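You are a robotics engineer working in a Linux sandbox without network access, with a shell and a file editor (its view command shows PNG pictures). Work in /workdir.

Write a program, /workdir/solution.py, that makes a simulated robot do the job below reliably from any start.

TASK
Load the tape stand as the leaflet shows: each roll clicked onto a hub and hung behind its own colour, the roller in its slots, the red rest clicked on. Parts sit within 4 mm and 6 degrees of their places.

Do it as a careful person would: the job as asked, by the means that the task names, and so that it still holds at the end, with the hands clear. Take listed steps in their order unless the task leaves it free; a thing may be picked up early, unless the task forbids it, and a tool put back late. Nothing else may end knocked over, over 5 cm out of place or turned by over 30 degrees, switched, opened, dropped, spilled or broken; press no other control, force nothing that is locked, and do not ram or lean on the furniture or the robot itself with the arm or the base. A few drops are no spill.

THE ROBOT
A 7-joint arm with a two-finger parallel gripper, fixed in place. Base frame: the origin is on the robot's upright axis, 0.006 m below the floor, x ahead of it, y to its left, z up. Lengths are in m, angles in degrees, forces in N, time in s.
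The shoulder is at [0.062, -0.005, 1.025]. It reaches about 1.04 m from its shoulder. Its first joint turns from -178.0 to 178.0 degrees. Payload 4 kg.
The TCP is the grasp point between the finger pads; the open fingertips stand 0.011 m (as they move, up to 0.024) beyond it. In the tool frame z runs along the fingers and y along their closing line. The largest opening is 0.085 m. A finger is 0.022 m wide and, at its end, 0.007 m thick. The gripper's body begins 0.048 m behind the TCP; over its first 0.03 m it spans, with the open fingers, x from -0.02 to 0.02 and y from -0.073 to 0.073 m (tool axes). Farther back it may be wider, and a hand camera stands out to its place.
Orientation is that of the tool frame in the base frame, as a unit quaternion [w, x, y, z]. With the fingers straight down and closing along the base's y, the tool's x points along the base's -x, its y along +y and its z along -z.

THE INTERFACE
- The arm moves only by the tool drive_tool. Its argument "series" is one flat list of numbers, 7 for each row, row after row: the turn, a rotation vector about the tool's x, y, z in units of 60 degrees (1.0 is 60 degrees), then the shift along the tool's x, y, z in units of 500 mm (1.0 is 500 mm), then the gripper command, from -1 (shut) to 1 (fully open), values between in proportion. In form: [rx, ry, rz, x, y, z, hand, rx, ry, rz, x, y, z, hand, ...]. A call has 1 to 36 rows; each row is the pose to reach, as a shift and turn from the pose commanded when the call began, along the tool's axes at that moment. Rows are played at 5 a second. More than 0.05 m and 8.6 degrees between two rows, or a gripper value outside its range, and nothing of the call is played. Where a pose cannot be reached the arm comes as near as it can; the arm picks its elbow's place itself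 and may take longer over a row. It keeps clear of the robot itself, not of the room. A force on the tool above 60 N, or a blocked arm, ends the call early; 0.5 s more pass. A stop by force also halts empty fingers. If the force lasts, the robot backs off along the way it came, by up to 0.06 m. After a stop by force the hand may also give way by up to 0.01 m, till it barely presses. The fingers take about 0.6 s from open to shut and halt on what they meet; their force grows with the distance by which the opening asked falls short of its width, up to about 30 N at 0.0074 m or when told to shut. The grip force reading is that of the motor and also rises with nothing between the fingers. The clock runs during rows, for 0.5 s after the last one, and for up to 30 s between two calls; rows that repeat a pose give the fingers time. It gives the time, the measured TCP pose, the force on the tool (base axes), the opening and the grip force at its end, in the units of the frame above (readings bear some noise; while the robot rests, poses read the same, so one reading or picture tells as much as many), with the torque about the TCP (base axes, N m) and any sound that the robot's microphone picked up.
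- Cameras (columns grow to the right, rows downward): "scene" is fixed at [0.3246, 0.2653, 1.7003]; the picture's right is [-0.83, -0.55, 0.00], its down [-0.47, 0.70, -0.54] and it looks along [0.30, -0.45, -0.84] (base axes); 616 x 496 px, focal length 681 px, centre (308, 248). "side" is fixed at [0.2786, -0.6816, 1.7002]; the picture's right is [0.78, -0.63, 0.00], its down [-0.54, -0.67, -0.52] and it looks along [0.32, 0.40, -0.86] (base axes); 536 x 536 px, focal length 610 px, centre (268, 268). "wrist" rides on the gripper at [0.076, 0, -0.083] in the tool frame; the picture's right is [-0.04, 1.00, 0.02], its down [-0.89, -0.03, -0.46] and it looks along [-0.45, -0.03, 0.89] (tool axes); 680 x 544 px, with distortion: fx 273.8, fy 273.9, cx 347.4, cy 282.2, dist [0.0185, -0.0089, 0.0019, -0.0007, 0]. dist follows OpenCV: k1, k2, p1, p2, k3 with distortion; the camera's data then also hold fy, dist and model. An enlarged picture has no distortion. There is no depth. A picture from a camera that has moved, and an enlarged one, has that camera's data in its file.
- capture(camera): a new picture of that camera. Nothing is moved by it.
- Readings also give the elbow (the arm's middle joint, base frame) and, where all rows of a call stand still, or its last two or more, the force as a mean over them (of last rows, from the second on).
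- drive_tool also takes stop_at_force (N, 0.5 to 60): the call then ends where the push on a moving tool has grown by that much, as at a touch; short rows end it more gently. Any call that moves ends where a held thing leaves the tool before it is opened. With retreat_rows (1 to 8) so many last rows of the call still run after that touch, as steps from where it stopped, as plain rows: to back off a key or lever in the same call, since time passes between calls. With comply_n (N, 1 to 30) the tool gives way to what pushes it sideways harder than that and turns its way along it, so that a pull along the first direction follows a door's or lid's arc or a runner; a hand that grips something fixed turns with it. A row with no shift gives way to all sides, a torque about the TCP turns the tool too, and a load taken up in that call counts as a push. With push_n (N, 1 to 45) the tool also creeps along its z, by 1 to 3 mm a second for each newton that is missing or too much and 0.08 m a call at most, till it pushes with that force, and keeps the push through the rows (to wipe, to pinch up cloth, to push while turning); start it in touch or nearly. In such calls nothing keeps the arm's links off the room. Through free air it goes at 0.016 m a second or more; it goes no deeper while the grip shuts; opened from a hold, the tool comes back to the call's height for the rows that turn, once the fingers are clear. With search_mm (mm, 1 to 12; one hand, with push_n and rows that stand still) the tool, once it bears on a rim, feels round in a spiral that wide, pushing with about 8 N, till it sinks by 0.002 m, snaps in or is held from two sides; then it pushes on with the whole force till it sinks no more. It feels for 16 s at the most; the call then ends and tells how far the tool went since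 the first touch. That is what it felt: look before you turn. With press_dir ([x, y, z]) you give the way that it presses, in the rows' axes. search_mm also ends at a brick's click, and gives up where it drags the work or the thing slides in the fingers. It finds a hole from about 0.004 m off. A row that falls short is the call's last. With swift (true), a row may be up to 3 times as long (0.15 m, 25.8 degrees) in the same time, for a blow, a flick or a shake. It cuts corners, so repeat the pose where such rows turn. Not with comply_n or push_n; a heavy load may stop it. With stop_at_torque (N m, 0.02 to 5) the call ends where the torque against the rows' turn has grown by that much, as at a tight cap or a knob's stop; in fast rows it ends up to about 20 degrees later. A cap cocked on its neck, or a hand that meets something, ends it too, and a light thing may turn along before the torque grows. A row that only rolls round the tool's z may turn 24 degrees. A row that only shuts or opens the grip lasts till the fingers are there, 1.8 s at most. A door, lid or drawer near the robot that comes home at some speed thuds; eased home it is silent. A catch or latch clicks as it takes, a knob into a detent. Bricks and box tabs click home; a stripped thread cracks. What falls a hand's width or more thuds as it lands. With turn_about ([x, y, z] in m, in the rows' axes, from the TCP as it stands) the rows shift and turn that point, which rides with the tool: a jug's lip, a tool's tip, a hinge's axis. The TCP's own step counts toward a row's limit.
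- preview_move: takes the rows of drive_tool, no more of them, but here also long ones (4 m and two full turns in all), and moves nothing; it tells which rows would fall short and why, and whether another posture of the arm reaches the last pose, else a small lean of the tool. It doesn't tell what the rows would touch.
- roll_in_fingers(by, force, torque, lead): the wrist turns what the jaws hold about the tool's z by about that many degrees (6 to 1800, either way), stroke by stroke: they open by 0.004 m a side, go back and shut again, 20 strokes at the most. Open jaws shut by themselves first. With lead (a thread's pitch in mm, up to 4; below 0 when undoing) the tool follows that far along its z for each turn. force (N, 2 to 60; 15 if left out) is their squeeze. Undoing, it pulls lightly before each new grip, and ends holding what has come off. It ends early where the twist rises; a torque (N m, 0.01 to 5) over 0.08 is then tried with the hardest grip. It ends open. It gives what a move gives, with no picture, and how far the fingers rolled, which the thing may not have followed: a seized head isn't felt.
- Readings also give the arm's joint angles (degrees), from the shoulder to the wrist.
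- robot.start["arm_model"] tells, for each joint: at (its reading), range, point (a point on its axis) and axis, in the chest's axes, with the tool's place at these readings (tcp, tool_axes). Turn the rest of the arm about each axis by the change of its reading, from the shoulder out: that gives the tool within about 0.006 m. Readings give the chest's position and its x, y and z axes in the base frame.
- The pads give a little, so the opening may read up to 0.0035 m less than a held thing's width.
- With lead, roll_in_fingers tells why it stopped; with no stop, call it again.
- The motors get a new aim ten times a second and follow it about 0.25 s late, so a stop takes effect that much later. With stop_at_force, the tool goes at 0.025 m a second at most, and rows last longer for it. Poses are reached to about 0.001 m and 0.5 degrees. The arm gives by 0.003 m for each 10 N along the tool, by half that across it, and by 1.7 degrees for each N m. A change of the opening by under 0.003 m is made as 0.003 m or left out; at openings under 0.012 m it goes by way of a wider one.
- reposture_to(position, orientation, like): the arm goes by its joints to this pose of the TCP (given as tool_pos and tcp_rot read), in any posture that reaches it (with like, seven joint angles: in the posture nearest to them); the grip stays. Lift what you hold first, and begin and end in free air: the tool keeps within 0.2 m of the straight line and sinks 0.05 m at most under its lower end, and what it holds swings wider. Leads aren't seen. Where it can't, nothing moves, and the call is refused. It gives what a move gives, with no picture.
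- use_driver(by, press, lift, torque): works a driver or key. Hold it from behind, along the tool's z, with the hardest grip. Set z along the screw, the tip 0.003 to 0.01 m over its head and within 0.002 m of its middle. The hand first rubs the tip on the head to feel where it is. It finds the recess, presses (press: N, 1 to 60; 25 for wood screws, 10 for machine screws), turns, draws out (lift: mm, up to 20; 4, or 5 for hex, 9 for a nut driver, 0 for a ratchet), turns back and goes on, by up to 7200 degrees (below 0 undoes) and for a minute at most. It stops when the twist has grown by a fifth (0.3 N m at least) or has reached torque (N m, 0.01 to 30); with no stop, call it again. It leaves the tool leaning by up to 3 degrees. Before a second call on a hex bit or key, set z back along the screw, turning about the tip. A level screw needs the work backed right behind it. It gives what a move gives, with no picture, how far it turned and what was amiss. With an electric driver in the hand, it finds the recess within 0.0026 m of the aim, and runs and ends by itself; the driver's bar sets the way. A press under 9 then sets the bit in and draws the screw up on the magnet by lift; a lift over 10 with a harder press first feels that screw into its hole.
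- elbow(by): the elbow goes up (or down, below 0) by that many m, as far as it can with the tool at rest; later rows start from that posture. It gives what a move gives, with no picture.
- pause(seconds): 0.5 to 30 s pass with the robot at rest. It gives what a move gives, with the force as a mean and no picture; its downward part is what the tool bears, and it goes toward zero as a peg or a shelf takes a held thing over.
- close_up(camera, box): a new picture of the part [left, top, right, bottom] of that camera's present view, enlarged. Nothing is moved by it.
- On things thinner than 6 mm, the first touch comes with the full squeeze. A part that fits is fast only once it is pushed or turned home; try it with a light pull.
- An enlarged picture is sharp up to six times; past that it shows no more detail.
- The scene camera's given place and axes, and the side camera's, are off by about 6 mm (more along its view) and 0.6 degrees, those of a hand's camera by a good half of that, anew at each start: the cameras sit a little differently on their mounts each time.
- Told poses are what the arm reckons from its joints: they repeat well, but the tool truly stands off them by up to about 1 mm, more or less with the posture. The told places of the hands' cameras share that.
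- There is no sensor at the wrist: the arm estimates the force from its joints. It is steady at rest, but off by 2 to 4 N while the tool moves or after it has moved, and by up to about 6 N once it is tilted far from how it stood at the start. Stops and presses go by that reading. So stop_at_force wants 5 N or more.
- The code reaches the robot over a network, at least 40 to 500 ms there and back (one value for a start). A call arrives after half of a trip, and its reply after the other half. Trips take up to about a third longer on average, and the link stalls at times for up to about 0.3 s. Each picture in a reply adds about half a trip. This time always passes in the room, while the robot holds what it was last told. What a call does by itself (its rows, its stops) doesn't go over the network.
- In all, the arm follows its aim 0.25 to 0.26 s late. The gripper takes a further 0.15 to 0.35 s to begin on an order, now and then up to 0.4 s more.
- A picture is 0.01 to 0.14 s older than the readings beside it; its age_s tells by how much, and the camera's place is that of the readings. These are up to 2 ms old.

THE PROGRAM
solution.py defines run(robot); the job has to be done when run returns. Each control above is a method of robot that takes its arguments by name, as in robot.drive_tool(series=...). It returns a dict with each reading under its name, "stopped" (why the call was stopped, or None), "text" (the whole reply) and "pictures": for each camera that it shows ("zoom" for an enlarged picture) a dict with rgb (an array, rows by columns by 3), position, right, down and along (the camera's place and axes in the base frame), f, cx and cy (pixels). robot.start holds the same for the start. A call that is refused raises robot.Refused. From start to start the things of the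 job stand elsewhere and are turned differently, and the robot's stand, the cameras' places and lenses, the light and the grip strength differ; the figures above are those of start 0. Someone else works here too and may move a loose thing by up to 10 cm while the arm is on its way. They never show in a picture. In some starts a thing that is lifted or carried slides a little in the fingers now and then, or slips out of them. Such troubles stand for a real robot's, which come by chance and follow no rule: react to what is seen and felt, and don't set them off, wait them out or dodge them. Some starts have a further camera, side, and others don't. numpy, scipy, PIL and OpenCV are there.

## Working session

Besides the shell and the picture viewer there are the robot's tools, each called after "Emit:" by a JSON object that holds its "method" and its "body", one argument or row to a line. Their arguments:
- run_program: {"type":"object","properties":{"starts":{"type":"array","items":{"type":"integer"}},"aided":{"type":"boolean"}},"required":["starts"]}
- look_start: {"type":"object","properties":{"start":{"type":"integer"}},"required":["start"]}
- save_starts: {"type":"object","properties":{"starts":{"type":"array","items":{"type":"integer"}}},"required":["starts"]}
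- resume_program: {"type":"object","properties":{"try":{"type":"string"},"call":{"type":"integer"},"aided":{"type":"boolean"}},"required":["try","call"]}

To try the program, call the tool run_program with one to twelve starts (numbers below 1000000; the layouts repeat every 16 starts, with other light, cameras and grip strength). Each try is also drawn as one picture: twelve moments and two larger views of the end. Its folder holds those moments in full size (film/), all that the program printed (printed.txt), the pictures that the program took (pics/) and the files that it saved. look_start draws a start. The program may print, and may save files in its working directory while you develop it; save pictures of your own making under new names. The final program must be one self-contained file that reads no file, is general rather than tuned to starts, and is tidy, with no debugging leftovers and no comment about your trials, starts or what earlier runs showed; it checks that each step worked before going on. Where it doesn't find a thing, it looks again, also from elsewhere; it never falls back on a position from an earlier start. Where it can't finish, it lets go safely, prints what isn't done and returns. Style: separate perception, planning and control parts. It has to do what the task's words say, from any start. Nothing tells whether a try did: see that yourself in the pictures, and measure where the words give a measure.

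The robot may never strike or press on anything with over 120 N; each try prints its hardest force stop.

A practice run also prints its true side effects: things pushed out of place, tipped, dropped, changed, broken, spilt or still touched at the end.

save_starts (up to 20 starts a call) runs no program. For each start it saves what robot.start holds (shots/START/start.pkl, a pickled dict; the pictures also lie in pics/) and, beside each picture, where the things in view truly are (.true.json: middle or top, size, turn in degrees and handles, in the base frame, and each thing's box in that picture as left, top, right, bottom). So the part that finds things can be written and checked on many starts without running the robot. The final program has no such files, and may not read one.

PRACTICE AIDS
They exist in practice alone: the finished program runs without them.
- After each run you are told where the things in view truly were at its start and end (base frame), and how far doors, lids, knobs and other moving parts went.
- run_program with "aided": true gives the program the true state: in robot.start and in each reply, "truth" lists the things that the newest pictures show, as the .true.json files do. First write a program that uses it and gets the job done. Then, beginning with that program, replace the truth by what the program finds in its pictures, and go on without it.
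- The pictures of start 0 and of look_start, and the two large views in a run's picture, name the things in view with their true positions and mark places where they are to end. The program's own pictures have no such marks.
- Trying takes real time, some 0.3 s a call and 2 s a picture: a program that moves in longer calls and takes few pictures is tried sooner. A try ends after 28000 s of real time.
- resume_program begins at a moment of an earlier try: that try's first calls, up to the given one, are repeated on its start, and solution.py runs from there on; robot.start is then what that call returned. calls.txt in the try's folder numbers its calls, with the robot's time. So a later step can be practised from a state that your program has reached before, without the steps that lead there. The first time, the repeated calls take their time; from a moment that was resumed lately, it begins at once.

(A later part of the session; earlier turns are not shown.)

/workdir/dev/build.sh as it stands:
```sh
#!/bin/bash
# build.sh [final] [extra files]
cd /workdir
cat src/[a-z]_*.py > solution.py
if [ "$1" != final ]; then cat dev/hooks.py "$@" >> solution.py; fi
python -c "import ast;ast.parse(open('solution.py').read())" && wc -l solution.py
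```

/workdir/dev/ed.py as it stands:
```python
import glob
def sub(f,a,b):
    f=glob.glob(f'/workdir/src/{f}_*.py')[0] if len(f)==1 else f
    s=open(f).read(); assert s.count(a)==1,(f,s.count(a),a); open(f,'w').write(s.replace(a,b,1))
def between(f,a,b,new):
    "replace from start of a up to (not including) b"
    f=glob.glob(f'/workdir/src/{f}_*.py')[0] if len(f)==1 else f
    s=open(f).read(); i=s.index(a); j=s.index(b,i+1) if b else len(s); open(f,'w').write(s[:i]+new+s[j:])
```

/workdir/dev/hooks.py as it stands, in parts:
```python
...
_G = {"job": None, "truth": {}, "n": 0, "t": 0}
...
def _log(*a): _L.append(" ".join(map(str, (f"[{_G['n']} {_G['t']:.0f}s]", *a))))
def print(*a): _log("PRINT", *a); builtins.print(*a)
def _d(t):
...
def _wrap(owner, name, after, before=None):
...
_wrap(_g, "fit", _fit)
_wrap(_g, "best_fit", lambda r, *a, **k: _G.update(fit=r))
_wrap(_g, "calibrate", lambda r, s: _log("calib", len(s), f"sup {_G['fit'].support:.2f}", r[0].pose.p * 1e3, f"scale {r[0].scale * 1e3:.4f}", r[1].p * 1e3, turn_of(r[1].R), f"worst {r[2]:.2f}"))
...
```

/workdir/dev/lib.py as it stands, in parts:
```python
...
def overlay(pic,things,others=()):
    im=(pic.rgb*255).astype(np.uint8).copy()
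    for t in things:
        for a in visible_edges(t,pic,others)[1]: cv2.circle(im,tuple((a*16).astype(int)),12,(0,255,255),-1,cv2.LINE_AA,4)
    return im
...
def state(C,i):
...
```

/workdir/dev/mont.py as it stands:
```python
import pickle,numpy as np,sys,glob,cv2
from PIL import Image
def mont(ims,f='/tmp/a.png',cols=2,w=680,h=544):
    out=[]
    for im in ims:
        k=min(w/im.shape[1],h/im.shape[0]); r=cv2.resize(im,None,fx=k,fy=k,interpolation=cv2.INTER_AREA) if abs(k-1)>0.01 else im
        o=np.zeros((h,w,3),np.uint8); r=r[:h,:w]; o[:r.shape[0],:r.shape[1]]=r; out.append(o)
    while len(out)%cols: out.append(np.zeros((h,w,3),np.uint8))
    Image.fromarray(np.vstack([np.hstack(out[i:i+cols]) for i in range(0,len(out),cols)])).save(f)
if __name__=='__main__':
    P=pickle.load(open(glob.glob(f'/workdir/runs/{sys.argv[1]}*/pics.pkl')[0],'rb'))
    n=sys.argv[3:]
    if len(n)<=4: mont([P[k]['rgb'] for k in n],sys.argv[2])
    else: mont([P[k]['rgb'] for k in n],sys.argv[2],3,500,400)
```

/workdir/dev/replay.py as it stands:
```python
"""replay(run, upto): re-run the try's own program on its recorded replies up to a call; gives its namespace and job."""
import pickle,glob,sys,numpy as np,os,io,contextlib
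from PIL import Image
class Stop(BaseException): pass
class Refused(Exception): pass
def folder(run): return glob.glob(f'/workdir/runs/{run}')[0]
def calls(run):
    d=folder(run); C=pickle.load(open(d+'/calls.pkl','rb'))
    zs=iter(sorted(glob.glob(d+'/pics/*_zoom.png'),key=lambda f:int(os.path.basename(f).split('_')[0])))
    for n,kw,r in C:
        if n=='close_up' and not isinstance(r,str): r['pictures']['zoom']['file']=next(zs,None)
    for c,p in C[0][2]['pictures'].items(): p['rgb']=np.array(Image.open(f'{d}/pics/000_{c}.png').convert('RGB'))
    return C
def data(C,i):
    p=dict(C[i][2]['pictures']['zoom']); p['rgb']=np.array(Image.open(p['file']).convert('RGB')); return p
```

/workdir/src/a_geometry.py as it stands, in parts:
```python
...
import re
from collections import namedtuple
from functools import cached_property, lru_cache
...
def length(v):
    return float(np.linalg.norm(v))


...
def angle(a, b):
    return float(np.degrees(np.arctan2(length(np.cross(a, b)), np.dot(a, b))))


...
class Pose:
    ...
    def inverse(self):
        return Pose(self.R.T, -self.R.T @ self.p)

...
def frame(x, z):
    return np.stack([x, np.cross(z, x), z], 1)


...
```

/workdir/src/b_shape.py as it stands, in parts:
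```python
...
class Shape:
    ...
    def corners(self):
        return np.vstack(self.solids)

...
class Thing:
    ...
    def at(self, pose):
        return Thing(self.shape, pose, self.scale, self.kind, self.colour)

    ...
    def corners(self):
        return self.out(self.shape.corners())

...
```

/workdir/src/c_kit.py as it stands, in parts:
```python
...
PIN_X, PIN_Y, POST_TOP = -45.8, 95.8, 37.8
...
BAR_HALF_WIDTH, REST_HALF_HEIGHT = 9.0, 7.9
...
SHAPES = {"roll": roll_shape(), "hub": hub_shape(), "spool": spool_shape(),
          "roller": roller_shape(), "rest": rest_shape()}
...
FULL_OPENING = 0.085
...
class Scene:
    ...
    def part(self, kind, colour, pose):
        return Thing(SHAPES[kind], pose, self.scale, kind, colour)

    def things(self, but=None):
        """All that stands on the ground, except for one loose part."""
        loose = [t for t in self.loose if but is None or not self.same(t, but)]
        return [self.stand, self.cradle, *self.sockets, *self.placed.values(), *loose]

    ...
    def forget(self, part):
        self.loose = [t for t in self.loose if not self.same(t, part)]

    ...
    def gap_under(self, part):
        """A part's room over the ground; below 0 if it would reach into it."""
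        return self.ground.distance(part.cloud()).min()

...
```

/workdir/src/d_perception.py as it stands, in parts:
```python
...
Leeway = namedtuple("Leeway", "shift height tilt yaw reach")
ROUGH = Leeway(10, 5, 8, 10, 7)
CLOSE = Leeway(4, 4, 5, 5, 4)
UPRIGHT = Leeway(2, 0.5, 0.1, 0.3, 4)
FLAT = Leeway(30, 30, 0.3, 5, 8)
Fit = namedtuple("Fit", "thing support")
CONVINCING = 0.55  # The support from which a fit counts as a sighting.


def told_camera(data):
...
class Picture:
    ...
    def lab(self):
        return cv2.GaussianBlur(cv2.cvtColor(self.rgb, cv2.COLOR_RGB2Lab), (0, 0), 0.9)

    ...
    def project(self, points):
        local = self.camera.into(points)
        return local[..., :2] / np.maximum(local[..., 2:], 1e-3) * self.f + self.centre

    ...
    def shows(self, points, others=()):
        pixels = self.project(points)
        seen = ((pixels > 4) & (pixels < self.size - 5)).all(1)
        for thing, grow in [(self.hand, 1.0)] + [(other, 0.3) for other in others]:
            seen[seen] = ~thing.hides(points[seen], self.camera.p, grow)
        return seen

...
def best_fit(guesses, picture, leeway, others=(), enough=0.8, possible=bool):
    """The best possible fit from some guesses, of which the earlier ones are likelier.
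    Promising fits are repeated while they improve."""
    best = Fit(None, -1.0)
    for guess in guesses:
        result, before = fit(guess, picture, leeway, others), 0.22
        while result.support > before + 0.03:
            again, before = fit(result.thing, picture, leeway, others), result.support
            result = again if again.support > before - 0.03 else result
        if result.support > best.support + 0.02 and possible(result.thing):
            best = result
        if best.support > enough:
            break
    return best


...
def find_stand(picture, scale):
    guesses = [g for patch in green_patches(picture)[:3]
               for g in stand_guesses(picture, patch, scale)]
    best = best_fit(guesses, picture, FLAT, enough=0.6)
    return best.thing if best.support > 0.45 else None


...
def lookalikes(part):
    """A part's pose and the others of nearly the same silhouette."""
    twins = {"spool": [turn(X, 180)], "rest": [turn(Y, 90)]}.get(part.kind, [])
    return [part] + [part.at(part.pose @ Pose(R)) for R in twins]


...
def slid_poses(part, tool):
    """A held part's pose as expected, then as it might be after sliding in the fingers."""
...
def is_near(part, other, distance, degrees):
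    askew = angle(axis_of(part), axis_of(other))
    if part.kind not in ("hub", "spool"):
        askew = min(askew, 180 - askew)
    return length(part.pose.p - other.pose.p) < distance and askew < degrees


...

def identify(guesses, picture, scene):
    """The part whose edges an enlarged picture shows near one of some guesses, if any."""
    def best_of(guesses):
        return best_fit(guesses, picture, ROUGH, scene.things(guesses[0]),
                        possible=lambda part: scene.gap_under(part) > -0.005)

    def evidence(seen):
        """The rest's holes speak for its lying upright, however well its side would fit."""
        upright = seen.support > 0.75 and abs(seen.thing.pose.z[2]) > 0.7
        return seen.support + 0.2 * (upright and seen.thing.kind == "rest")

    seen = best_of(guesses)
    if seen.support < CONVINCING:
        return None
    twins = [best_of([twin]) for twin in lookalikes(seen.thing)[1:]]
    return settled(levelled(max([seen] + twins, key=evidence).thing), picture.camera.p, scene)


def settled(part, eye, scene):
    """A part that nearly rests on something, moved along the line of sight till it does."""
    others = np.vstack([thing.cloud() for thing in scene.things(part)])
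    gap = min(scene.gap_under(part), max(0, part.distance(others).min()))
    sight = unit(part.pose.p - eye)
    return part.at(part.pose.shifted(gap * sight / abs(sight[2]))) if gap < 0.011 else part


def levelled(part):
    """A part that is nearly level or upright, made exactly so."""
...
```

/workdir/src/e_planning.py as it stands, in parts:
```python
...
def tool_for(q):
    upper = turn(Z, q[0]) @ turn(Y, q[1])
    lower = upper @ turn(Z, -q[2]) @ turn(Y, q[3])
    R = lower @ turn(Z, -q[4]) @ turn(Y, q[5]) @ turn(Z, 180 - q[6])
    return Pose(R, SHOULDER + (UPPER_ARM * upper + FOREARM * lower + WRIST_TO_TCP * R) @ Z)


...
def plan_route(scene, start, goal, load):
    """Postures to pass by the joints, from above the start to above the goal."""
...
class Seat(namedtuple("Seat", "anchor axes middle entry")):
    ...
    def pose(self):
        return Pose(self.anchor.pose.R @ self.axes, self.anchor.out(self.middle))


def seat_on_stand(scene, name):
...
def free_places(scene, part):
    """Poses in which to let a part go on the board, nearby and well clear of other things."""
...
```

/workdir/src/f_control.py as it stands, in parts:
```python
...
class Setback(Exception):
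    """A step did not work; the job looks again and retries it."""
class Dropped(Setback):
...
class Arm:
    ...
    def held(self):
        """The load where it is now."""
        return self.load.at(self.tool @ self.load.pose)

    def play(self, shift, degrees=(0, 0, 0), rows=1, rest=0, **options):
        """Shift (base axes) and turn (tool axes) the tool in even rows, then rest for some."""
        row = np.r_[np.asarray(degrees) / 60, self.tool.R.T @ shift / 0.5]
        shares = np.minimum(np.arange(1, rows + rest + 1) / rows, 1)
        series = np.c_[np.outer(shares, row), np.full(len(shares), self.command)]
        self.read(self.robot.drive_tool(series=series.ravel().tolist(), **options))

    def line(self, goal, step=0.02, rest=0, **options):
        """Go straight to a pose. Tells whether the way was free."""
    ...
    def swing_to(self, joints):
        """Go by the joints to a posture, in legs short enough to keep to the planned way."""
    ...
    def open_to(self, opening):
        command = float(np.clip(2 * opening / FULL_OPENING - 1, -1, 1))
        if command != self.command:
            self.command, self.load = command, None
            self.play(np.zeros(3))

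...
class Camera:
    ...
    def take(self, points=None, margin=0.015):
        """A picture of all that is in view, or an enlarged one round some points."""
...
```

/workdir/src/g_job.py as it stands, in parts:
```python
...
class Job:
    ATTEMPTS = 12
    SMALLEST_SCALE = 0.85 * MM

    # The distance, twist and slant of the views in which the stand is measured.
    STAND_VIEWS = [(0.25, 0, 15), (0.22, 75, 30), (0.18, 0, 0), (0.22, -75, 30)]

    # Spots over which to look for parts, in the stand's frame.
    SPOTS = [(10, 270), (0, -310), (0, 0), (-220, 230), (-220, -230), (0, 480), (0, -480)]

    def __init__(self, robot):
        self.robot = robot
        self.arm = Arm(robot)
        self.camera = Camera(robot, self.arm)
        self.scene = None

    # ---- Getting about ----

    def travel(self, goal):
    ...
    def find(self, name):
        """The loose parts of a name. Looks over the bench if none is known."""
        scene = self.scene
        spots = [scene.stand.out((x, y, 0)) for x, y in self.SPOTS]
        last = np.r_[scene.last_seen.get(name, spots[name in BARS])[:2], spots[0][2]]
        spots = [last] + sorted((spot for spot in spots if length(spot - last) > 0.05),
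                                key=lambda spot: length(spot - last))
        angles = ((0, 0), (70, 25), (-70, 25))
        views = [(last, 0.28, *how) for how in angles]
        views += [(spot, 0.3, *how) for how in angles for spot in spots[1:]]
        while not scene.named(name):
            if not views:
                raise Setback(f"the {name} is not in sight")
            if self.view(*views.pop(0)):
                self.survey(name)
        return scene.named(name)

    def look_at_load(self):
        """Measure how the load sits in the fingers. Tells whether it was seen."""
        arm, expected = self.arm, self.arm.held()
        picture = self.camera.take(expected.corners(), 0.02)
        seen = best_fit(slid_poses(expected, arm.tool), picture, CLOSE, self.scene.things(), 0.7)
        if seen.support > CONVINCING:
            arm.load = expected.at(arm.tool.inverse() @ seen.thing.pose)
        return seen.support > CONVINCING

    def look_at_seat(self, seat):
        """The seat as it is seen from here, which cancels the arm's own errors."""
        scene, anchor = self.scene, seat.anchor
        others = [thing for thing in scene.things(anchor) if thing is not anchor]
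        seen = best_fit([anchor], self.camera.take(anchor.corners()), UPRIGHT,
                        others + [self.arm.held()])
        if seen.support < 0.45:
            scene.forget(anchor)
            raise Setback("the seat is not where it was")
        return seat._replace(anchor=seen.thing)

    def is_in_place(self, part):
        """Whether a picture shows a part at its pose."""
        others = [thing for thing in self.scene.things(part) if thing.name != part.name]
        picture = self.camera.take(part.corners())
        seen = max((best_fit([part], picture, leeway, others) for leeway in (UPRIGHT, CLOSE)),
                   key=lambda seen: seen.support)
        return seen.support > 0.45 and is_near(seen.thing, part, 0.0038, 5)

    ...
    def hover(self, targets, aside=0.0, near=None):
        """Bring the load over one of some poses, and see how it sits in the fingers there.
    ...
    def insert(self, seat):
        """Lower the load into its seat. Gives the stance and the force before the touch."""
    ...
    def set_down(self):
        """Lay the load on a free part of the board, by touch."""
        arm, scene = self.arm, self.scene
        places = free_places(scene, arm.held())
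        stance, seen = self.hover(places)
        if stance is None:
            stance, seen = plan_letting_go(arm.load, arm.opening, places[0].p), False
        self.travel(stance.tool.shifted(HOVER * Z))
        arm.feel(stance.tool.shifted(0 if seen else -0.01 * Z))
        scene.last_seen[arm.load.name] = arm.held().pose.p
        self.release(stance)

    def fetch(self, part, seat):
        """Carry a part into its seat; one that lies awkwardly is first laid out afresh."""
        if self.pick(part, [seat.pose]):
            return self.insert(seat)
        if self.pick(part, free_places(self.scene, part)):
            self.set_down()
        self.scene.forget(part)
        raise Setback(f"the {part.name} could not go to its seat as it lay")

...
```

```bash
cd /workdir; grep -n "def settled\|def gap_under\|def marks_an_end\|possible" src/*.py; cd dev; cat > /tmp/v2.py <<'E'
import sys; sys.path.insert(0,'/workdir/dev')
from lib import *
ims=[]
for run in ('010_start6','010_start1'):
    C=calls(run)
    for i,c in enumerate(C):
        if c[0]=='close_up' and 'look_at_load' in c[2]['state']['who'] and c[2]['state']['load'][0]=='roller':
            s=state(C,i); f=best_fit([s.held],s.pic,CLOSE,s.scene.things()); print(run,i,f.support)
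            if f.support<0.66 and len(ims)<4: ims+= [(s.pic.rgb*255).astype(np.uint8),overlay(s.pic,[f.thing],s.scene.things())]
mont(ims[:2],cols=2,w=600,h=700)
E
python /tmp/v2.py
```

```text
src/c_kit.py:253:    def gap_under(self, part):
src/d_perception.py:137:def marks_an_end(kind, points):
src/d_perception.py:184:def best_fit(guesses, picture, leeway, others=(), enough=0.8, possible=bool):
src/d_perception.py:185:    """The best possible fit from some guesses, of which the earlier ones are likelier.
src/d_perception.py:193:        if result.support > best.support + 0.02 and possible(result.thing):
src/d_perception.py:451:                        possible=lambda part: scene.gap_under(part) > -0.005)
src/d_perception.py:465:def settled(part, eye, scene):
010_start6 228 0.8078602620087336
010_start6 236 0.5433962264150943
010_start6 239 0.7244444444444444
010_start6 247 0.5894736842105264
010_start1 236 0.7068965517241379
010_start1 244 0.650887573964497
```

View /tmp/a.png

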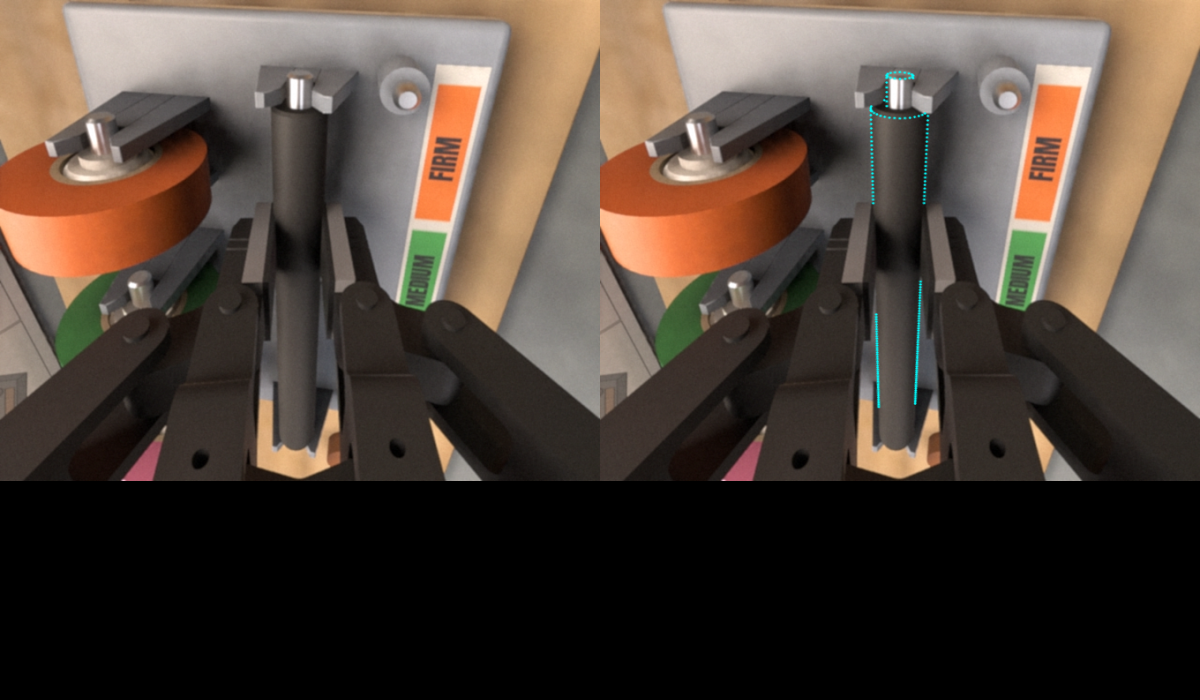

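```bash
cd /workdir/dev; cat > /tmp/e.py <<'E'
import sys; sys.path.insert(0,'/workdir/dev')
from ed import *
sub('d','''CONVINCING = 0.55  # The support from which a fit counts as a sighting.
''','''CONVINCING = 0.55  # The support from which a fit counts as a sighting.
CONFIRMING = 0.45  # The support from which a fit confirms a pose that was expected.
''')
sub('d','best.support > 0.45','best.support > CONFIRMING')
sub('g','if seen.support < 0.45:','if seen.support < CONFIRMING:')
sub('g','return seen.support > 0.45 and','return seen.support > CONFIRMING and')
between('g','        seen = best_fit(slid_poses','    def look_at_seat','''        seen, support = best_fit(slid_poses(expected, arm.tool), picture, CLOSE,
                                 self.scene.things(), 0.7)
        if support < (CONFIRMING if is_near(seen, expected, 0.003, 3) else CONVINCING):
            return False
        arm.load = expected.at(arm.tool.inverse() @ seen.pose)
        return True

''')
sub('g','''        self.scene = None

''','''        self.scene = None
        self.angles = deque(self.SEARCH_ANGLES)

''')
sub('g','''    # Spots over which to look for parts, in the stand's frame.
    SPOTS = [(10, 270), (0, -310), (0, 0), (-220, 230), (-220, -230), (0, 480), (0, -480)]
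''','''    # Spots over which to look for parts, in the stand's frame, and the twists and slants.
    SPOTS = [(10, 270), (0, -310), (0, 0), (-220, 230), (-220, -230), (0, 480), (0, -480)]
    SEARCH_ANGLES = [(0, 0), (70, 25), (-70, 25)]
''')
sub('g','''        angles = ((0, 0), (70, 25), (-70, 25))
        views = [(last, 0.28, *how) for how in angles]
        views += [(spot, 0.3, *how) for how in angles for spot in spots[1:]]
''','''        views = [(last, 0.28, *how) for how in self.angles]
        views += [(spot, 0.3, *how) for how in self.angles for spot in spots[1:]]
''')
sub('g','''        self.scene.forget(part)
        raise Setback(f"the {part.name} could not go''','''        else:
            self.angles.rotate()
        self.scene.forget(part)
        raise Setback(f"the {part.name} could not go''')
sub('a','from collections import namedtuple','from collections import deque, namedtuple')
sub('g','''        places = free_places(scene, arm.held())
        stance, seen = self.hover(places)
''','''        places = free_places(scene, arm.held())
        stance, seen = self.hover(places)
''')
E
python /tmp/e.py; cd ..; dev/build.sh
```

```text
1925 solution.py
```

Emit:
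{"method": "run_program", "body": {
  "starts": [7,23,18,20,32,39],
  "aided": true
}}

```text
start 7: the program ran to its end; ended at 604 s after 346 calls; force stops 0; side effects: none; picture: runs/011_start7/film.png
truly, at the start (base frame, m): tape hub middle [0.602, 0.046, 0.791], turned -94.0 degrees; tape hub middle [0.607, 0.131, 0.791], turned -94.0 degrees; tape hub middle [0.613, 0.216, 0.791], turned -94.0 degrees; guide roller middle [0.562, -0.424, 0.781], turned -4.0 degrees; pink marking tape roll middle [0.724, 0.114, 0.776], turned 177.0 degrees; green marking tape roll middle [0.743, 0.224, 0.776], turned 86.0 degrees; orange marking tape roll middle [0.712, 0.031, 0.776], turned 83.0 degrees; red tape rest middle [0.692, -0.431, 0.774], turned 103.0 degrees; tape stand base middle [0.635, -0.147, 0.799], turned -94.0 degrees; tape stand parts board middle [0.65, -0.148, 0.767], turned -94.0 degrees
truly, at the end (base frame, m): tape hub middle [0.674, -0.214, 0.822], turned -4.0 degrees; tape hub middle [0.678, -0.15, 0.822], turned 176.0 degrees; tape hub middle [0.682, -0.085, 0.822], turned 176.0 degrees; guide roller middle [0.622, -0.145, 0.808], turned -4.0 degrees; pink marking tape roll middle [0.682, -0.085, 0.822], turned 176.0 degrees; green marking tape roll middle [0.678, -0.15, 0.822], turned -4.0 degrees; orange marking tape roll middle [0.674, -0.214, 0.822], turned 176.0 degrees; red tape rest middle [0.59, -0.144, 0.812], turned -94.0 degrees; tape stand base middle [0.635, -0.147, 0.799], turned -94.0 degrees; tape stand parts board middle [0.65, -0.148, 0.767], turned -94.0 degrees; tape stand leaflet middle [0.928, -0.204, 0.879], turned -88.0 degrees
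Trying again: the pink is not where it was.
Trying again: the green slipped out of the fingers.
Trying again: the roller slipped out of the fingers.
Trying again: the roller does not sit in its place.
The tape stand is loaded.

start 23: the program ran to its end; ended at 595 s after 317 calls; force stops 0; side effects: none; picture: runs/011_start23/film.png
truly, at the start (base frame, m): tape hub middle [0.602, 0.046, 0.791], turned -94.0 degrees; tape hub middle [0.607, 0.131, 0.791], turned -94.0 degrees; tape hub middle [0.613, 0.216, 0.791], turned -94.0 degrees; guide roller middle [0.562, -0.424, 0.781], turned -4.0 degrees; pink marking tape roll middle [0.724, 0.114, 0.776], turned 177.0 degrees; green marking tape roll middle [0.743, 0.224, 0.776], turned 86.0 degrees; orange marking tape roll middle [0.712, 0.031, 0.776], turned 83.0 degrees; red tape rest middle [0.692, -0.431, 0.774], turned 103.0 degrees; tape stand base middle [0.635, -0.147, 0.799], turned -94.0 degrees; tape stand parts board middle [0.65, -0.148, 0.767], turned -94.0 degrees
truly, at the end (base frame, m): tape hub middle [0.674, -0.213, 0.822], turned -4.0 degrees; tape hub middle [0.679, -0.149, 0.822], turned 176.0 degrees; tape hub middle [0.682, -0.086, 0.822], turned 177.0 degrees; guide roller middle [0.623, -0.147, 0.808], turned -4.0 degrees; pink marking tape roll middle [0.682, -0.086, 0.822], turned 177.0 degrees; green marking tape roll middle [0.679, -0.149, 0.822], turned -4.0 degrees; orange marking tape roll middle [0.674, -0.213, 0.822], turned 176.0 degrees; red tape rest middle [0.59, -0.144, 0.812], turned -94.0 degrees; tape stand base middle [0.635, -0.147, 0.799], turned -94.0 degrees; tape stand parts board middle [0.65, -0.148, 0.767], turned -94.0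 degrees; tape stand leaflet middle [0.928, -0.204, 0.879], turned -88.0 degrees
Trying again: the green slipped out of the fingers.
Trying again: the fingers did not get hold of the rest.
The tape stand is loaded.

start 18: the program ran to its end; ended at 524 s after 331 calls; force stops 0; side effects: none; picture: runs/011_start18/film.png
truly, at the start (base frame, m): tape hub middle [0.57, 0.075, 0.872], turned -86.0 degrees; tape hub middle [0.564, 0.16, 0.872], turned -86.0 degrees; tape hub middle [0.557, 0.244, 0.872], turned -86.0 degrees; guide roller middle [0.596, -0.394, 0.862], turned 4.0 degrees; pink marking tape roll middle [0.693, 0.074, 0.857], turned 110.0 degrees; green marking tape roll middle [0.675, 0.182, 0.857], turned 7.0 degrees; orange marking tape roll middle [0.664, 0.255, 0.857], turned -121.0 degrees; red tape rest middle [0.699, -0.439, 0.855], turned 103.0 degrees; tape stand base middle [0.629, -0.111, 0.88], turned -86.0 degrees
truly, at the end (base frame, m): tape hub middle [0.677, -0.172, 0.903], turned 5.0 degrees; tape hub middle [0.672, -0.107, 0.903], turned -176.0 degrees; tape hub middle [0.667, -0.044, 0.903], turned -175.0 degrees; guide roller middle [0.617, -0.112, 0.889], turned -176.0 degrees; pink marking tape roll middle [0.667, -0.044, 0.903], turned -175.0 degrees; green marking tape roll middle [0.672, -0.107, 0.903], turned 4.0 degrees; orange marking tape roll middle [0.677, -0.172, 0.903], turned -175.0 degrees; red tape rest middle [0.584, -0.114, 0.893], turned 94.0 degrees; tape stand base middle [0.629, -0.111, 0.88], turned -86.0 degrees; tape stand parts board middle [0.644, -0.11, 0.848], turned -86.0 degrees; tape stand leaflet middle [0.921, -0.093, 0.994], turned -90.0 degrees
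Trying again: the roller slipped out of the fingers.
The tape stand is loaded.

start 20: the program ran to its end; ended at 519 s after 334 calls; force stops 0; side effects: none; picture: runs/011_start20/film.png
truly, at the start (base frame, m): tape hub middle [0.644, -0.114, 0.772], turned -92.0 degrees; tape hub middle [0.646, -0.027, 0.772], turned -92.0 degrees; tape hub middle [0.648, 0.061, 0.772], turned -91.0 degrees; guide roller middle [0.621, -0.597, 0.762], turned -2.0 degrees; pink marking tape roll middle [0.763, 0.046, 0.756], turned 119.0 degrees; green marking tape roll middle [0.749, -0.038, 0.756], turned -7.0 degrees; orange marking tape roll middle [0.76, -0.11, 0.756], turned 128.0 degrees; red tape rest middle [0.742, -0.668, 0.754], turned -103.0 degrees; tape stand base middle [0.685, -0.311, 0.78], turned -92.0 degrees; tape stand parts board middle [0.7, -0.311, 0.747], turned -92.0 degrees
truly, at the end (base frame, m): tape hub middle [0.728, -0.377, 0.804], turned -1.0 degrees; tape hub middle [0.73, -0.311, 0.804], turned -1.0 degrees; tape hub middle [0.731, -0.246, 0.804], turned -1.0 degrees; guide roller middle [0.672, -0.309, 0.789], turned -2.0 degrees; pink marking tape roll middle [0.731, -0.246, 0.804], turned 179.0 degrees; green marking tape roll middle [0.73, -0.311, 0.804], turned -1.0 degrees; orange marking tape roll middle [0.728, -0.377, 0.804], turned 179.0 degrees; red tape rest middle [0.639, -0.309, 0.794], turned -92.0 degrees; tape stand base middle [0.685, -0.311, 0.78], turned -91.0 degrees; tape stand parts board middle [0.7, -0.311, 0.747], turned -92.0 degrees; tape stand leaflet middle [0.975, -0.231, 0.863], turned -90.0 degrees
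The tape stand is loaded.

start 32: the program ran to its end; ended at 438 s after 299 calls; force stops 0; side effects: none; picture: runs/011_start32/film.png
truly, at the start (base frame, m): tape hub middle [0.644, -0.155, 0.728], turned -96.0 degrees; tape hub middle [0.652, -0.081, 0.728], turned -96.0 degrees; tape hub middle [0.661, -0.007, 0.728], turned -176.0 degrees; guide roller middle [0.59, -0.565, 0.719], turned -6.0 degrees; pink marking tape roll middle [0.734, -0.169, 0.714], turned -99.0 degrees; green marking tape roll middle [0.744, -0.091, 0.714], turned 141.0 degrees; orange marking tape roll middle [0.779, -0.01, 0.714], turned -100.0 degrees; red tape rest middle [0.646, -0.628, 0.713], turned 63.0 degrees
truly, at the end (base frame, m): tape hub middle [0.697, -0.385, 0.755], turned -6.0 degrees; tape hub middle [0.703, -0.329, 0.755], turned -6.0 degrees; tape hub middle [0.709, -0.273, 0.755], turned 174.0 degrees; guide roller middle [0.654, -0.324, 0.743], turned -6.0 degrees; pink marking tape roll middle [0.709, -0.273, 0.755], turned 174.0 degrees; green marking tape roll middle [0.703, -0.329, 0.755], turned 174.0 degrees; orange marking tape roll middle [0.697, -0.385, 0.755], turned -6.0 degrees; red tape rest middle [0.626, -0.321, 0.746], turned 84.0 degrees; tape stand base middle [0.665, -0.325, 0.734], turned -96.0 degrees; tape stand parts board middle [0.679, -0.327, 0.706], turned -96.0 degrees; tape stand leaflet middle [0.924, -0.285, 0.811], turned -100.0 degrees
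The tape stand is loaded.

start 39: the program ran to its end; ended at 473 s after 282 calls; force stops 0; side effects: none; picture: runs/011_start39/film.png
truly, at the start (base frame, m): tape hub middle [0.602, 0.046, 0.791], turned -94.0 degrees; tape hub middle [0.607, 0.131, 0.791], turned -94.0 degrees; tape hub middle [0.613, 0.216, 0.791], turned -94.0 degrees; guide roller middle [0.562, -0.424, 0.781], turned -4.0 degrees; pink marking tape roll middle [0.724, 0.114, 0.776], turned 177.0 degrees; green marking tape roll middle [0.743, 0.224, 0.776], turned 86.0 degrees; orange marking tape roll middle [0.712, 0.031, 0.776], turned 83.0 degrees; red tape rest middle [0.692, -0.431, 0.774], turned 103.0 degrees
truly, at the end (base frame, m): tape hub middle [0.674, -0.214, 0.822], turned -4.0 degrees; tape hub middle [0.678, -0.15, 0.822], turned 176.0 degrees; tape hub middle [0.682, -0.086, 0.822], turned 176.0 degrees; guide roller middle [0.622, -0.146, 0.808], turned -4.0 degrees; pink marking tape roll middle [0.682, -0.086, 0.822], turned 176.0 degrees; green marking tape roll middle [0.678, -0.15, 0.822], turned -4.0 degrees; orange marking tape roll middle [0.674, -0.214, 0.822], turned 176.0 degrees; red tape rest middle [0.59, -0.144, 0.812], turned -94.0 degrees; tape stand base middle [0.635, -0.147, 0.799], turned -94.0 degrees; tape stand parts board middle [0.65, -0.148, 0.767], turned -94.0 degrees; tape stand leaflet middle [0.928, -0.204, 0.879], turned -88.0 degrees
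The tape stand is loaded.
```

```bash
cd /workdir; awk '/STEP roller/{f=1} /STEP rest/{f=0} f' runs/011_start7/log.txt | cut -c1-175 | tail -32; echo; grep -B8 -A6 "did not get hold" runs/011_start23/log.txt | cut -c1-175
```

```text
[232 384s] === STEP roller
[237 391s] identify OK 2 sup 0.85 roller/ [ -54.4 -281.8   13.2] tilt 90.0 hd 90.0 ERR [-0.  -0.7 -0.4] Ttilt 90 cpu 0.2
[238 391s] identify OK 4 sup -1.00 rest/ [  76.9 -279.3    7.9] tilt 90.0 hd 107.0 up 0.0 ERR [ 1.2 -0.2  1.2] Ttilt 0 cpu 0.4
[238 391s] surveyed ['roller', 'rest'] cpu 1.5
[238 391s] plan_grip cost 0.1 tilt 0 camhd 86 hold [ 17.2   0.  -39.9] open 32 skew 0 q [-37.  58.  -0.  60.   0.  63. 123.] cpu 1.1
[243 406s] identify OK 7 sup 0.82 roller/ [ -55.4 -281.5   14.2] tilt 90.0 hd 90.1 ERR [-1.  -0.4  0.5] Ttilt 90 cpu 0.2
[248 414s] feel [-0.2  0.2 -0.3] 0.41deg F [ 0.9 -0.4  0.1]
[249 416s] closed 17.6 F [ 1.4 -0.3  0.6]
[250 418s] NOTE drive_tool ['stopped in row 7: the held thing left the tool; the commanded pose is '] F [1.9, 1.2, -0.4] w 0.0
[250 418s] PRINT Trying again: the roller slipped out of the fingers.
[250 418s] === STEP roller
[257 430s] identify OK 12 sup 0.82 roller/ [ -54.7 -280.2   14.3] tilt 90.0 hd -89.9 ERR [ 0.8 -0.1  0.6] Ttilt 90 cpu 0.8
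[257 430s] surveyed ['rest', 'roller'] cpu 4.7
[257 430s] plan_grip cost 0.1 tilt 0 camhd 86 hold [ 17.2   0.  -39.9] open 32 skew 0 q [-37.  57.  -0.  60.   0.  63. 123.] cpu 1.1
[262 447s] identify OK 7 sup 0.85 roller/ [ -55.8 -280.    14. ] tilt 90.0 hd -89.8 ERR [-0.3  0.2  0.3] Ttilt 90 cpu 0.2
[267 456s] feel [-0.4  0.7 -0.6] 0.20deg F [ 1.   0.1 -0.9]
[268 457s] closed 17.6 F [1.3 1.3 0.6]
[269 459s] plan_placing cost 0.3 tilt 10 camhd 86 hold [ 17.2   0.  -39.9] open 32 skew 0 q [-11.  42.  -0.  89.  -2.  39.  99.] cpu 0.0
[274 466s] load sup 0.72 slid [-0.8 -0.6  1.1] 0.2deg roller/ [-14.4  -1.3  85.6] tilt 90.2 hd -90.1 ERR [-0.8 -0.6 -0.1] Ttilt 90 w 17.6 cpu 0.1
[275 466s] seat sup 0.80 [-0.8  0.2 -0.3] [0.2 0.1 0.1]
[277 470s] feel [ 0.3 -0.1 -0.1] 0.22deg F [ 0.3  0.9 -0.1]
[281 476s] feel [0.1 0.2 0.1] 0.28deg F [ 1.5 -0.7 -0.7]
[282 476s] load sup 0.63 slid [-0.3 -0.3  0.2] 0.1deg roller/ [-14.7   0.2  41. ] tilt 90.1 hd -90.2 ERR [-1.1 -1.1 -0.7] Ttilt 90 w 17.6 cpu 15.6
[285 496s] seated False sup 0.70 [  0.8  -2.1 -13. ] roller/ [-12.5  -2.   28.4] tilt 82.9 hd -90.9 ERR [  1.   -3.5 -12.3] Ttilt 90
[285 496s] PRINT Trying again: the roller does not sit in its place.
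[285 496s] === STEP roller
[291 506s] identify no 12 sup 0.51 roller/ [-80.    6.5  32.7] tilt 102.8 hd 93.0 ERR [-65.8   9.7  -8. ] Ttilt 90 cpu 2.0
[292 506s] identify OK 12 sup 0.88 roller/ [-13.    0.8  41. ] tilt 90.0 hd 89.8 ERR [ 0.6 -0.6  0.3] Ttilt 90 cpu 0.7
[292 506s] surveyed ['rest', 'roller'] cpu 12.2
[293 506s] seated True sup 0.83 [ 0.5  1.  -0. ] roller/ [-13.    1.1  41.4] tilt 90.3 hd -90.2 ERR [ 0.6 -0.4  0.7] Ttilt 90

[255 476s] === STEP rest
[255 476s] plan_grip None
[255 476s] plan_grip cost 0.8 tilt 16 camhd 103 hold [26.9 19.9  0. ] open 30 skew 0 q [-39.  67.  -0.  35. -13.  68. 147.] cpu 0.1
[259 484s] identify OK 7 sup -1.00 rest/ [  79.4 -289.    13.1] tilt 88.9 hd 107.3 up 70.4 ERR [ 3.9 -9.3  7. ] Ttilt 0 cpu 0.6
[259 484s] plan_grip cost 1.0 tilt 20 camhd 104 hold [26.9 19.9  0. ] open 30 skew 0 q [-41.  68.  -0.  38. -18.  65. 151.] cpu 0.2
[262 488s] identify OK 7 sup -1.00 rest/ [  79.1 -291.6   13.4] tilt 88.7 hd 107.4 up 72.2 ERR [  3.5 -11.9   7.2] Ttilt 0 cpu 0.5
[267 498s] feel [-0.2 -0.3  0.6] 0.27deg F [1.7 0.5 2. ]
[268 499s] closed 0.0 F [1.7 0.4 2. ]
[270 503s] PRINT Trying again: the fingers did not get hold of the rest.
[270 503s] === STEP rest
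[277 517s] identify OK 24 sup -1.00 rest/ [  75.4 -279.2    7.9] tilt 90.0 hd 106.9 up 0.0 ERR [0.5 0.8 1.7] Ttilt 0 cpu 0.4
[277 517s] surveyed ['rest'] cpu 1.9
[277 517s] plan_grip cost 0.3 tilt 20 camhd -77 hold [ 0.  14.3 20.6] open 32 skew 0 q [-29.  70.  -0.  34.  17.  63. -54.] cpu 0.5
[281 528s] identify OK 7 sup 0.96 rest/ [  75.2 -278.5    7.9] tilt 90.0 hd 106.9 up 0.0 ERR [0.4 1.4 1.7] Ttilt 0 cpu 0.4
[284 535s] feel [-0.1 -0.2 -0.4] 0.37deg F [-0.7  0.8  2.1]
```

```bash
cd /workdir; grep "identify.*rest/" runs/011_start23/log.txt | head -2 | cut -c1-170; cd dev; cat > /tmp/v2.py <<'E'
import sys; sys.path.insert(0,'/workdir/dev')
from lib import *
ims=[]
C=calls('011_start7'); s=state(C,285); part=s.scene.part('roller',None,seat_on_stand(s.scene,'roller').pose)
oth=s.scene.things(part)
for lw in (UPRIGHT,CLOSE):
    f=best_fit([part],s.pic,lw,oth); print(f.support,(f.thing.pose.p-part.pose.p)*1e3)
    ims.append(overlay(s.pic,[f.thing],oth))
C=calls('011_start23')
for i,c in enumerate(C):
    if c[0]=='close_up' and (c[2]['state'].get('found') or [0])[0]=='rest':
        s=state(C,i); print(i,[(round(f.support,2),round(angle(f.thing.pose.z,Z)),round(s.scene.gap_under(f.thing)*1e3,1)) for f in [best_fit([g],s.pic,ROUGH,s.scene.things(g)) for g in s.guesses[:6]]])
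        if len(ims)<3: ims.append(overlay(s.pic,[s.found]))
mont(ims,cols=3,w=560,h=500)
E
python /tmp/v2.py
```

```text
[227 422s] identify OK 4 sup -1.00 rest/ [  74.4 -288.2   25.7] tilt 90.0 hd 107.0 up 74.3 ERR [-1.  -8.2 19.5] Ttilt 0 cpu 0.7
[259 484s] identify OK 7 sup -1.00 rest/ [  79.4 -289.    13.1] tilt 88.9 hd 107.3 up 70.4 ERR [ 3.9 -9.3  7. ] Ttilt 0 cpu 0.6
0.6965944272445821 [-0.3784  0.3867 -1.2941]
0.6977611940298507 [  0.8103  -2.0799 -13.0414]
227 [(0.88, 16, np.float64(-17.4)), (0.95, 74, np.float64(14.9)), (0.85, 16, np.float64(-17.4)), (0.95, 106, np.float64(14.8))]
259 [(0.84, 70, np.float64(5.4)), (0.31, 74, np.float64(7.4)), (0.22, 73, np.float64(3.9)), (0.24, 77, np.float64(8.9)), (0.15, 75, np.float64(7.3)), (0.23, 75, np.float64(11.3))]
262 [(0.83, 72, np.float64(0.0)), (0.31, 76, np.float64(-0.2)), (0.24, 73, np.float64(-2.5)), (0.22, 73, np.float64(-6.4)), (0.14, 70, np.float64(-3.1)), (0.22, 73, np.float64(0.8))]
277 [(0.97, 1, np.float64(-1.1)), (0.71, 91, np.float64(-26.6)), (0.97, 1, np.float64(-1.1)), (0.72, 89, np.float64(-26.5)), (0.97, 1, np.float64(-1.1)), (0.8, 91, np.float64(30.2))]
281 [(0.97, 2, np.float64(-0.6)), (0.97, 2, np.float64(-0.6)), (0.71, 16, np.float64(-12.9)), (0.15, 7, np.float64(-17.4)), (0.17, 3, np.float64(-10.9)), (0.18, 1, np.float64(-3.1))]
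```

View /tmp/a.png

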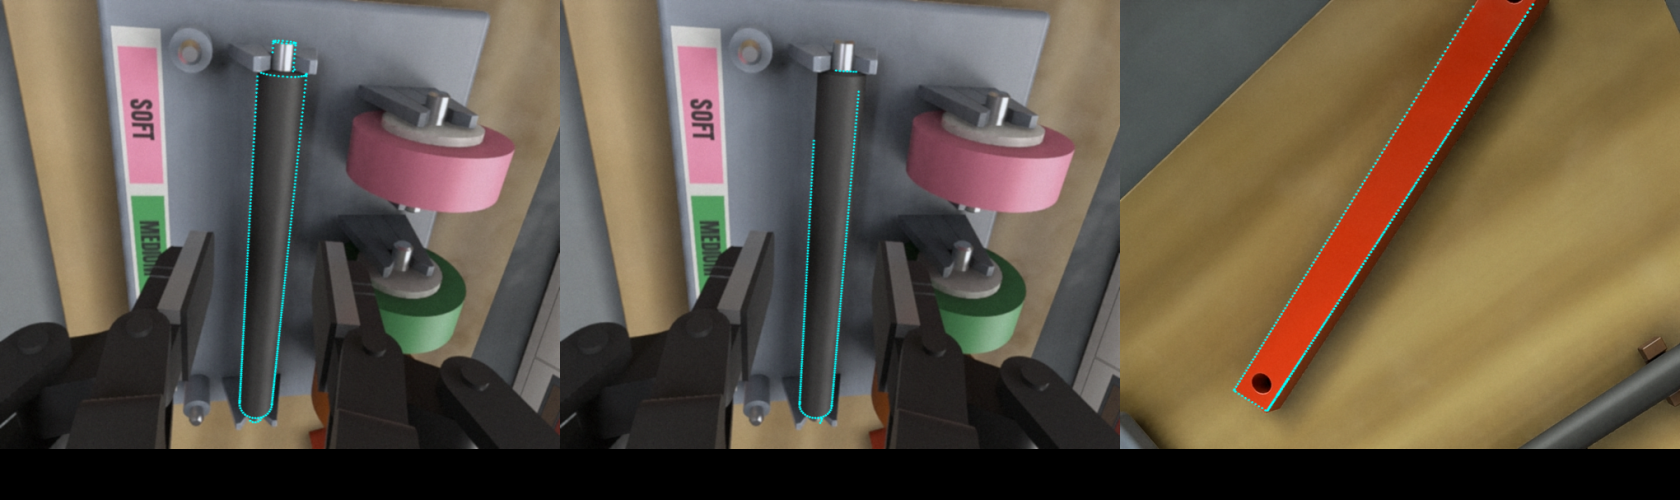

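```bash
cd /workdir/dev; cat > /tmp/v2.py <<'E'
import sys; sys.path.insert(0,'/workdir/dev')
from lib import *
import glob,os
def con(part,pic,oth,face,y0):
    out=[]
    for end in (1,-1):
        pts=part.out([face*(9,0,7.9)+end*y*Y for y in np.arange(y0,y0+14,1.)])
        if angle(part.pose.R@face,pic.camera.p-pts[0])<60 and pic.shows(pts,oth).all():
            u,v=pic.project(pts).round().astype(int).T; c=pic.lab[v,u]
            out.append(round(float(np.linalg.norm(c[2:]-c[:-2],axis=1).max()),1))
    return out
H=[];Pl=[]
for d in sorted(glob.glob('/workdir/runs/01[01]_*')):
    C=calls(os.path.basename(d))
    for i,c in enumerate(C):
        if c[0]!='close_up': continue
        st=c[2]['state']
        if (st.get('found') or [0])[0]=='rest' or ('look_at_load' in st['who'] and st['load'][0]=='rest'):
            s=state(C,i); p=s.found or best_fit([s.held],s.pic,CLOSE,s.scene.things()).thing
            for f in (X,-X,Z,-Z):
                H+=con(p,s.pic,s.scene.things(p),f,85); Pl+=con(p,s.pic,s.scene.things(p),f,70)
print(sorted(H)[:25],len(H)); print(sorted(Pl)[-25:])
E
python /tmp/v2.py
```

```text
[0.9, 1.0, 14.6, 19.9, 31.8, 33.0, 36.8, 37.9, 38.3, 39.2, 39.7, 40.7, 41.0, 41.5, 41.6, 41.9, 42.7, 43.0, 43.5, 44.0, 44.2, 44.5, 45.1, 45.3, 46.4] 68
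[1.3, 1.4, 1.4, 1.4, 1.4, 1.4, 1.4, 1.4, 1.5, 1.5, 1.5, 1.6, 1.6, 1.7, 1.7, 1.8, 1.8, 1.9, 2.2, 2.2, 2.4, 3.4, 4.4, 27.2, 46.5]
```

```bash
cd /workdir/dev; cat > /tmp/e.py <<'E'
import sys; sys.path.insert(0,'/workdir/dev')
from ed import *
between('d','def identify','def settled','''def holes_agree(rest, picture, others):
    """Whether the picture shows holes in those faces of the rest that have them, only."""
    for face, end in itertools.product((X, -X, Z, -Z), (Y, -Y)):
        points = rest.out(face * (BAR_HALF_WIDTH, 0, REST_HALF_HEIGHT)
                          + np.outer(PIN_Y + np.arange(-11, 3), end))
        if (angle(rest.pose.R @ face, picture.camera.p - points[0]) < 60
                and picture.shows(points, others).all()):
            columns, rows = picture.project(points).round().astype(int).T
            colours = picture.lab[rows, columns]
            if (np.linalg.norm(colours[2:] - colours[:-2], axis=1).max() > 9) != bool(face[2]):
                return False
    return True


def identify(guesses, picture, scene):
    """The part whose edges an enlarged picture shows near one of some guesses, if any."""
    others = scene.things(guesses[0])

    def possible(part):
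        return scene.gap_under(part) > -0.005 and (part.kind != "rest"
                                                   or holes_agree(part, picture, others))

    part, support = best_fit(guesses, picture, (RESTING, ROUGH), others, 0.8, possible)
    if support < CONVINCING:
        return None
    if part.kind == "spool":
        part = best_fit(lookalikes(part), picture, (ROUGH,), others, 1).thing
    return settled(levelled(part), picture.camera.p, scene)


''')
sub('d','def best_fit(guesses, picture, leeway,','def best_fit(guesses, picture, leeways,')
sub('d','''    for guess in guesses:
        result, before''','''    for leeway, guess in itertools.product(leeways, guesses):
        result, before''')
sub('d','''    """The best possible fit from some guesses, of which the earlier ones are likelier.
    Promising fits are repeated while they improve."""''','''    """The best possible fit from some guesses with some leeways, the likelier ones first.
    Promising fits are repeated while they improve."""''')
sub('d','best.support + 0.02 and','best.support + 0.04 and')
sub('d','picture, FLAT, enough','picture, (FLAT,), enough')
sub('d','CLOSE = Leeway','RESTING = Leeway(10, 1, 0.2, 10, 7)\nCLOSE = Leeway')
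sub('g','picture, CLOSE,\n','picture, (CLOSE,),\n')
sub('g','corners()), UPRIGHT,','corners()), (UPRIGHT,),')
sub('g','''        picture = self.camera.take(part.corners())
        seen = max((best_fit([part], picture, leeway, others) for leeway in (UPRIGHT, CLOSE)),
                   key=lambda seen: seen.support)
''','''        seen = best_fit([part], self.camera.take(part.corners()), (UPRIGHT, CLOSE), others,
                        possible=lambda seen: seen.pose.p[2] > part.pose.p[2] - 0.0035)
''')
sub('/workdir/dev/hooks.py','''_wrap(_g, "best_fit", lambda r, *a, **k: _G.update(fit=r))''','''_wrap(_g, "best_fit", lambda r, g, *a, **k: _G.update(fit=r if r.thing else Fit(_G["fit"].thing if "fit" in _G else None, -1)))''')
E
python /tmp/e.py; cat > reg.py <<'E'
# regression of identify on recorded pictures
import sys; sys.path.insert(0,'/workdir/dev')
from lib import *
import glob,os
from multiprocessing import Pool
def one(d):
    C=calls(os.path.basename(d)); out=[]
    for i,c in enumerate(C):
        if c[0]!='close_up' or 'guesses' not in c[2]['state']: continue
        s=state(C,i); t=time.time(); p=identify(s.guesses,s.pic,s.scene); t=time.time()-t
        def err(p):
            T=[x for x in s.truth or [] if p and p.name in x['name']]
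            return min([length(p.pose.p-x['centre'])*1e3 for x in T]) if T else None
        out.append((os.path.basename(d),i,s.guesses[0].kind,s.found is not None,p is not None,err(s.found),err(p),t))
    return out
R=sum(Pool(4).map(one,sorted(sum([glob.glob('/workdir/runs/'+a+'*') for a in sys.argv[1:]],[]))),[])
for r in R:
    if r[3]!=r[4] or (r[6] or 0)>3.5 or r[7]>5: print(r)
for k in SHAPES:
    e=[(r[5],r[6]) for r in R if r[2]==k and r[5] and r[6]]
    if e: print(k,len(e),np.mean(e,0),np.max(e,0))
E
nproc; time python reg.py 011
```

```text
2
('011_start18', 29, 'hub', True, True, 4.127906309697463, 4.160838932117449, 3.0079641342163086)
('011_start18', 30, 'hub', True, True, 4.317169578295844, 4.33241516407772, 4.516694784164429)
('011_start18', 264, 'rest', True, True, 4.116549771341932, 4.784688660358871, 0.43508219718933105)
('011_start23', 259, 'rest', True, False, 12.278223847566952, None, 4.629034757614136)
('011_start23', 262, 'rest', True, False, 14.345984524493684, None, 2.357241630554199)
roll 42 [1.3088 1.2383] [4.3857 2.1248]
hub 18 [2.8906 2.8869] [4.3172 4.3324]
spool 18 [1.4373 1.4385] [2.6031 2.6047]
roller 17 [1.0861 1.0008] [1.8026 1.5299]
rest 16 [3.1001 1.7287] [21.2006  4.7847]
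real	0m41.982s
user	1m15.889s
sys	0m0.333s
```

```bash
cd /workdir/dev; cat > chaos.py <<'E'

# ---------------- staged releases, to practise recovery ----------------
_C = {}
def _cinit(r, j, robot):
    _C["rng"] = np.random.default_rng(int(np.asarray(robot.start["pictures"]["wrist"]["rgb"]).sum()))
    _C["todo"] = {"roll": 1, "spool": 2, "roller": 1, "rest": 1, "hub": 1}; _C["done"] = set()
_wrap(Job, "__init__", _cinit)
_travel = Job.travel
def _ctravel(j, goal):
    arm, rng = j.arm, _C["rng"]
    ld = arm.load
    if ld and _C["todo"][ld.kind] and (ld.kind, ld.name) not in _C["done"]:
        _C["todo"][ld.kind] -= 1; _C["done"].add((ld.kind, ld.name))
        f = rng.uniform(0.05, 1.1)
        route = plan_route(j.scene, arm.tool, goal, ld)
        if f > 1: _travel(j, goal)
        else:
            arm.line(tool_for(route[0])); k = f * (len(route) - 1); i = int(k)
            for q in route[1:i + 1]: arm.swing_to(q)
            arm.swing_to(route[i] + (k - i) * (route[i + 1] - route[i]))
        part = arm.held(); _log("STAGED RELEASE", round(f, 2), _d(part))
        arm.open_to(min(FULL_OPENING, arm.opening + 0.03)); arm.play(np.zeros(3), rest=4)
        raise Dropped(part)
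    _travel(j, goal)
Job.travel = _ctravel
def print(*a): _log("PRINT", *a); (not a[0].startswith("Trying")) and builtins.print(*a)
E
cd ..; dev/build.sh dev/chaos.py
```

```text
1963 solution.py
```

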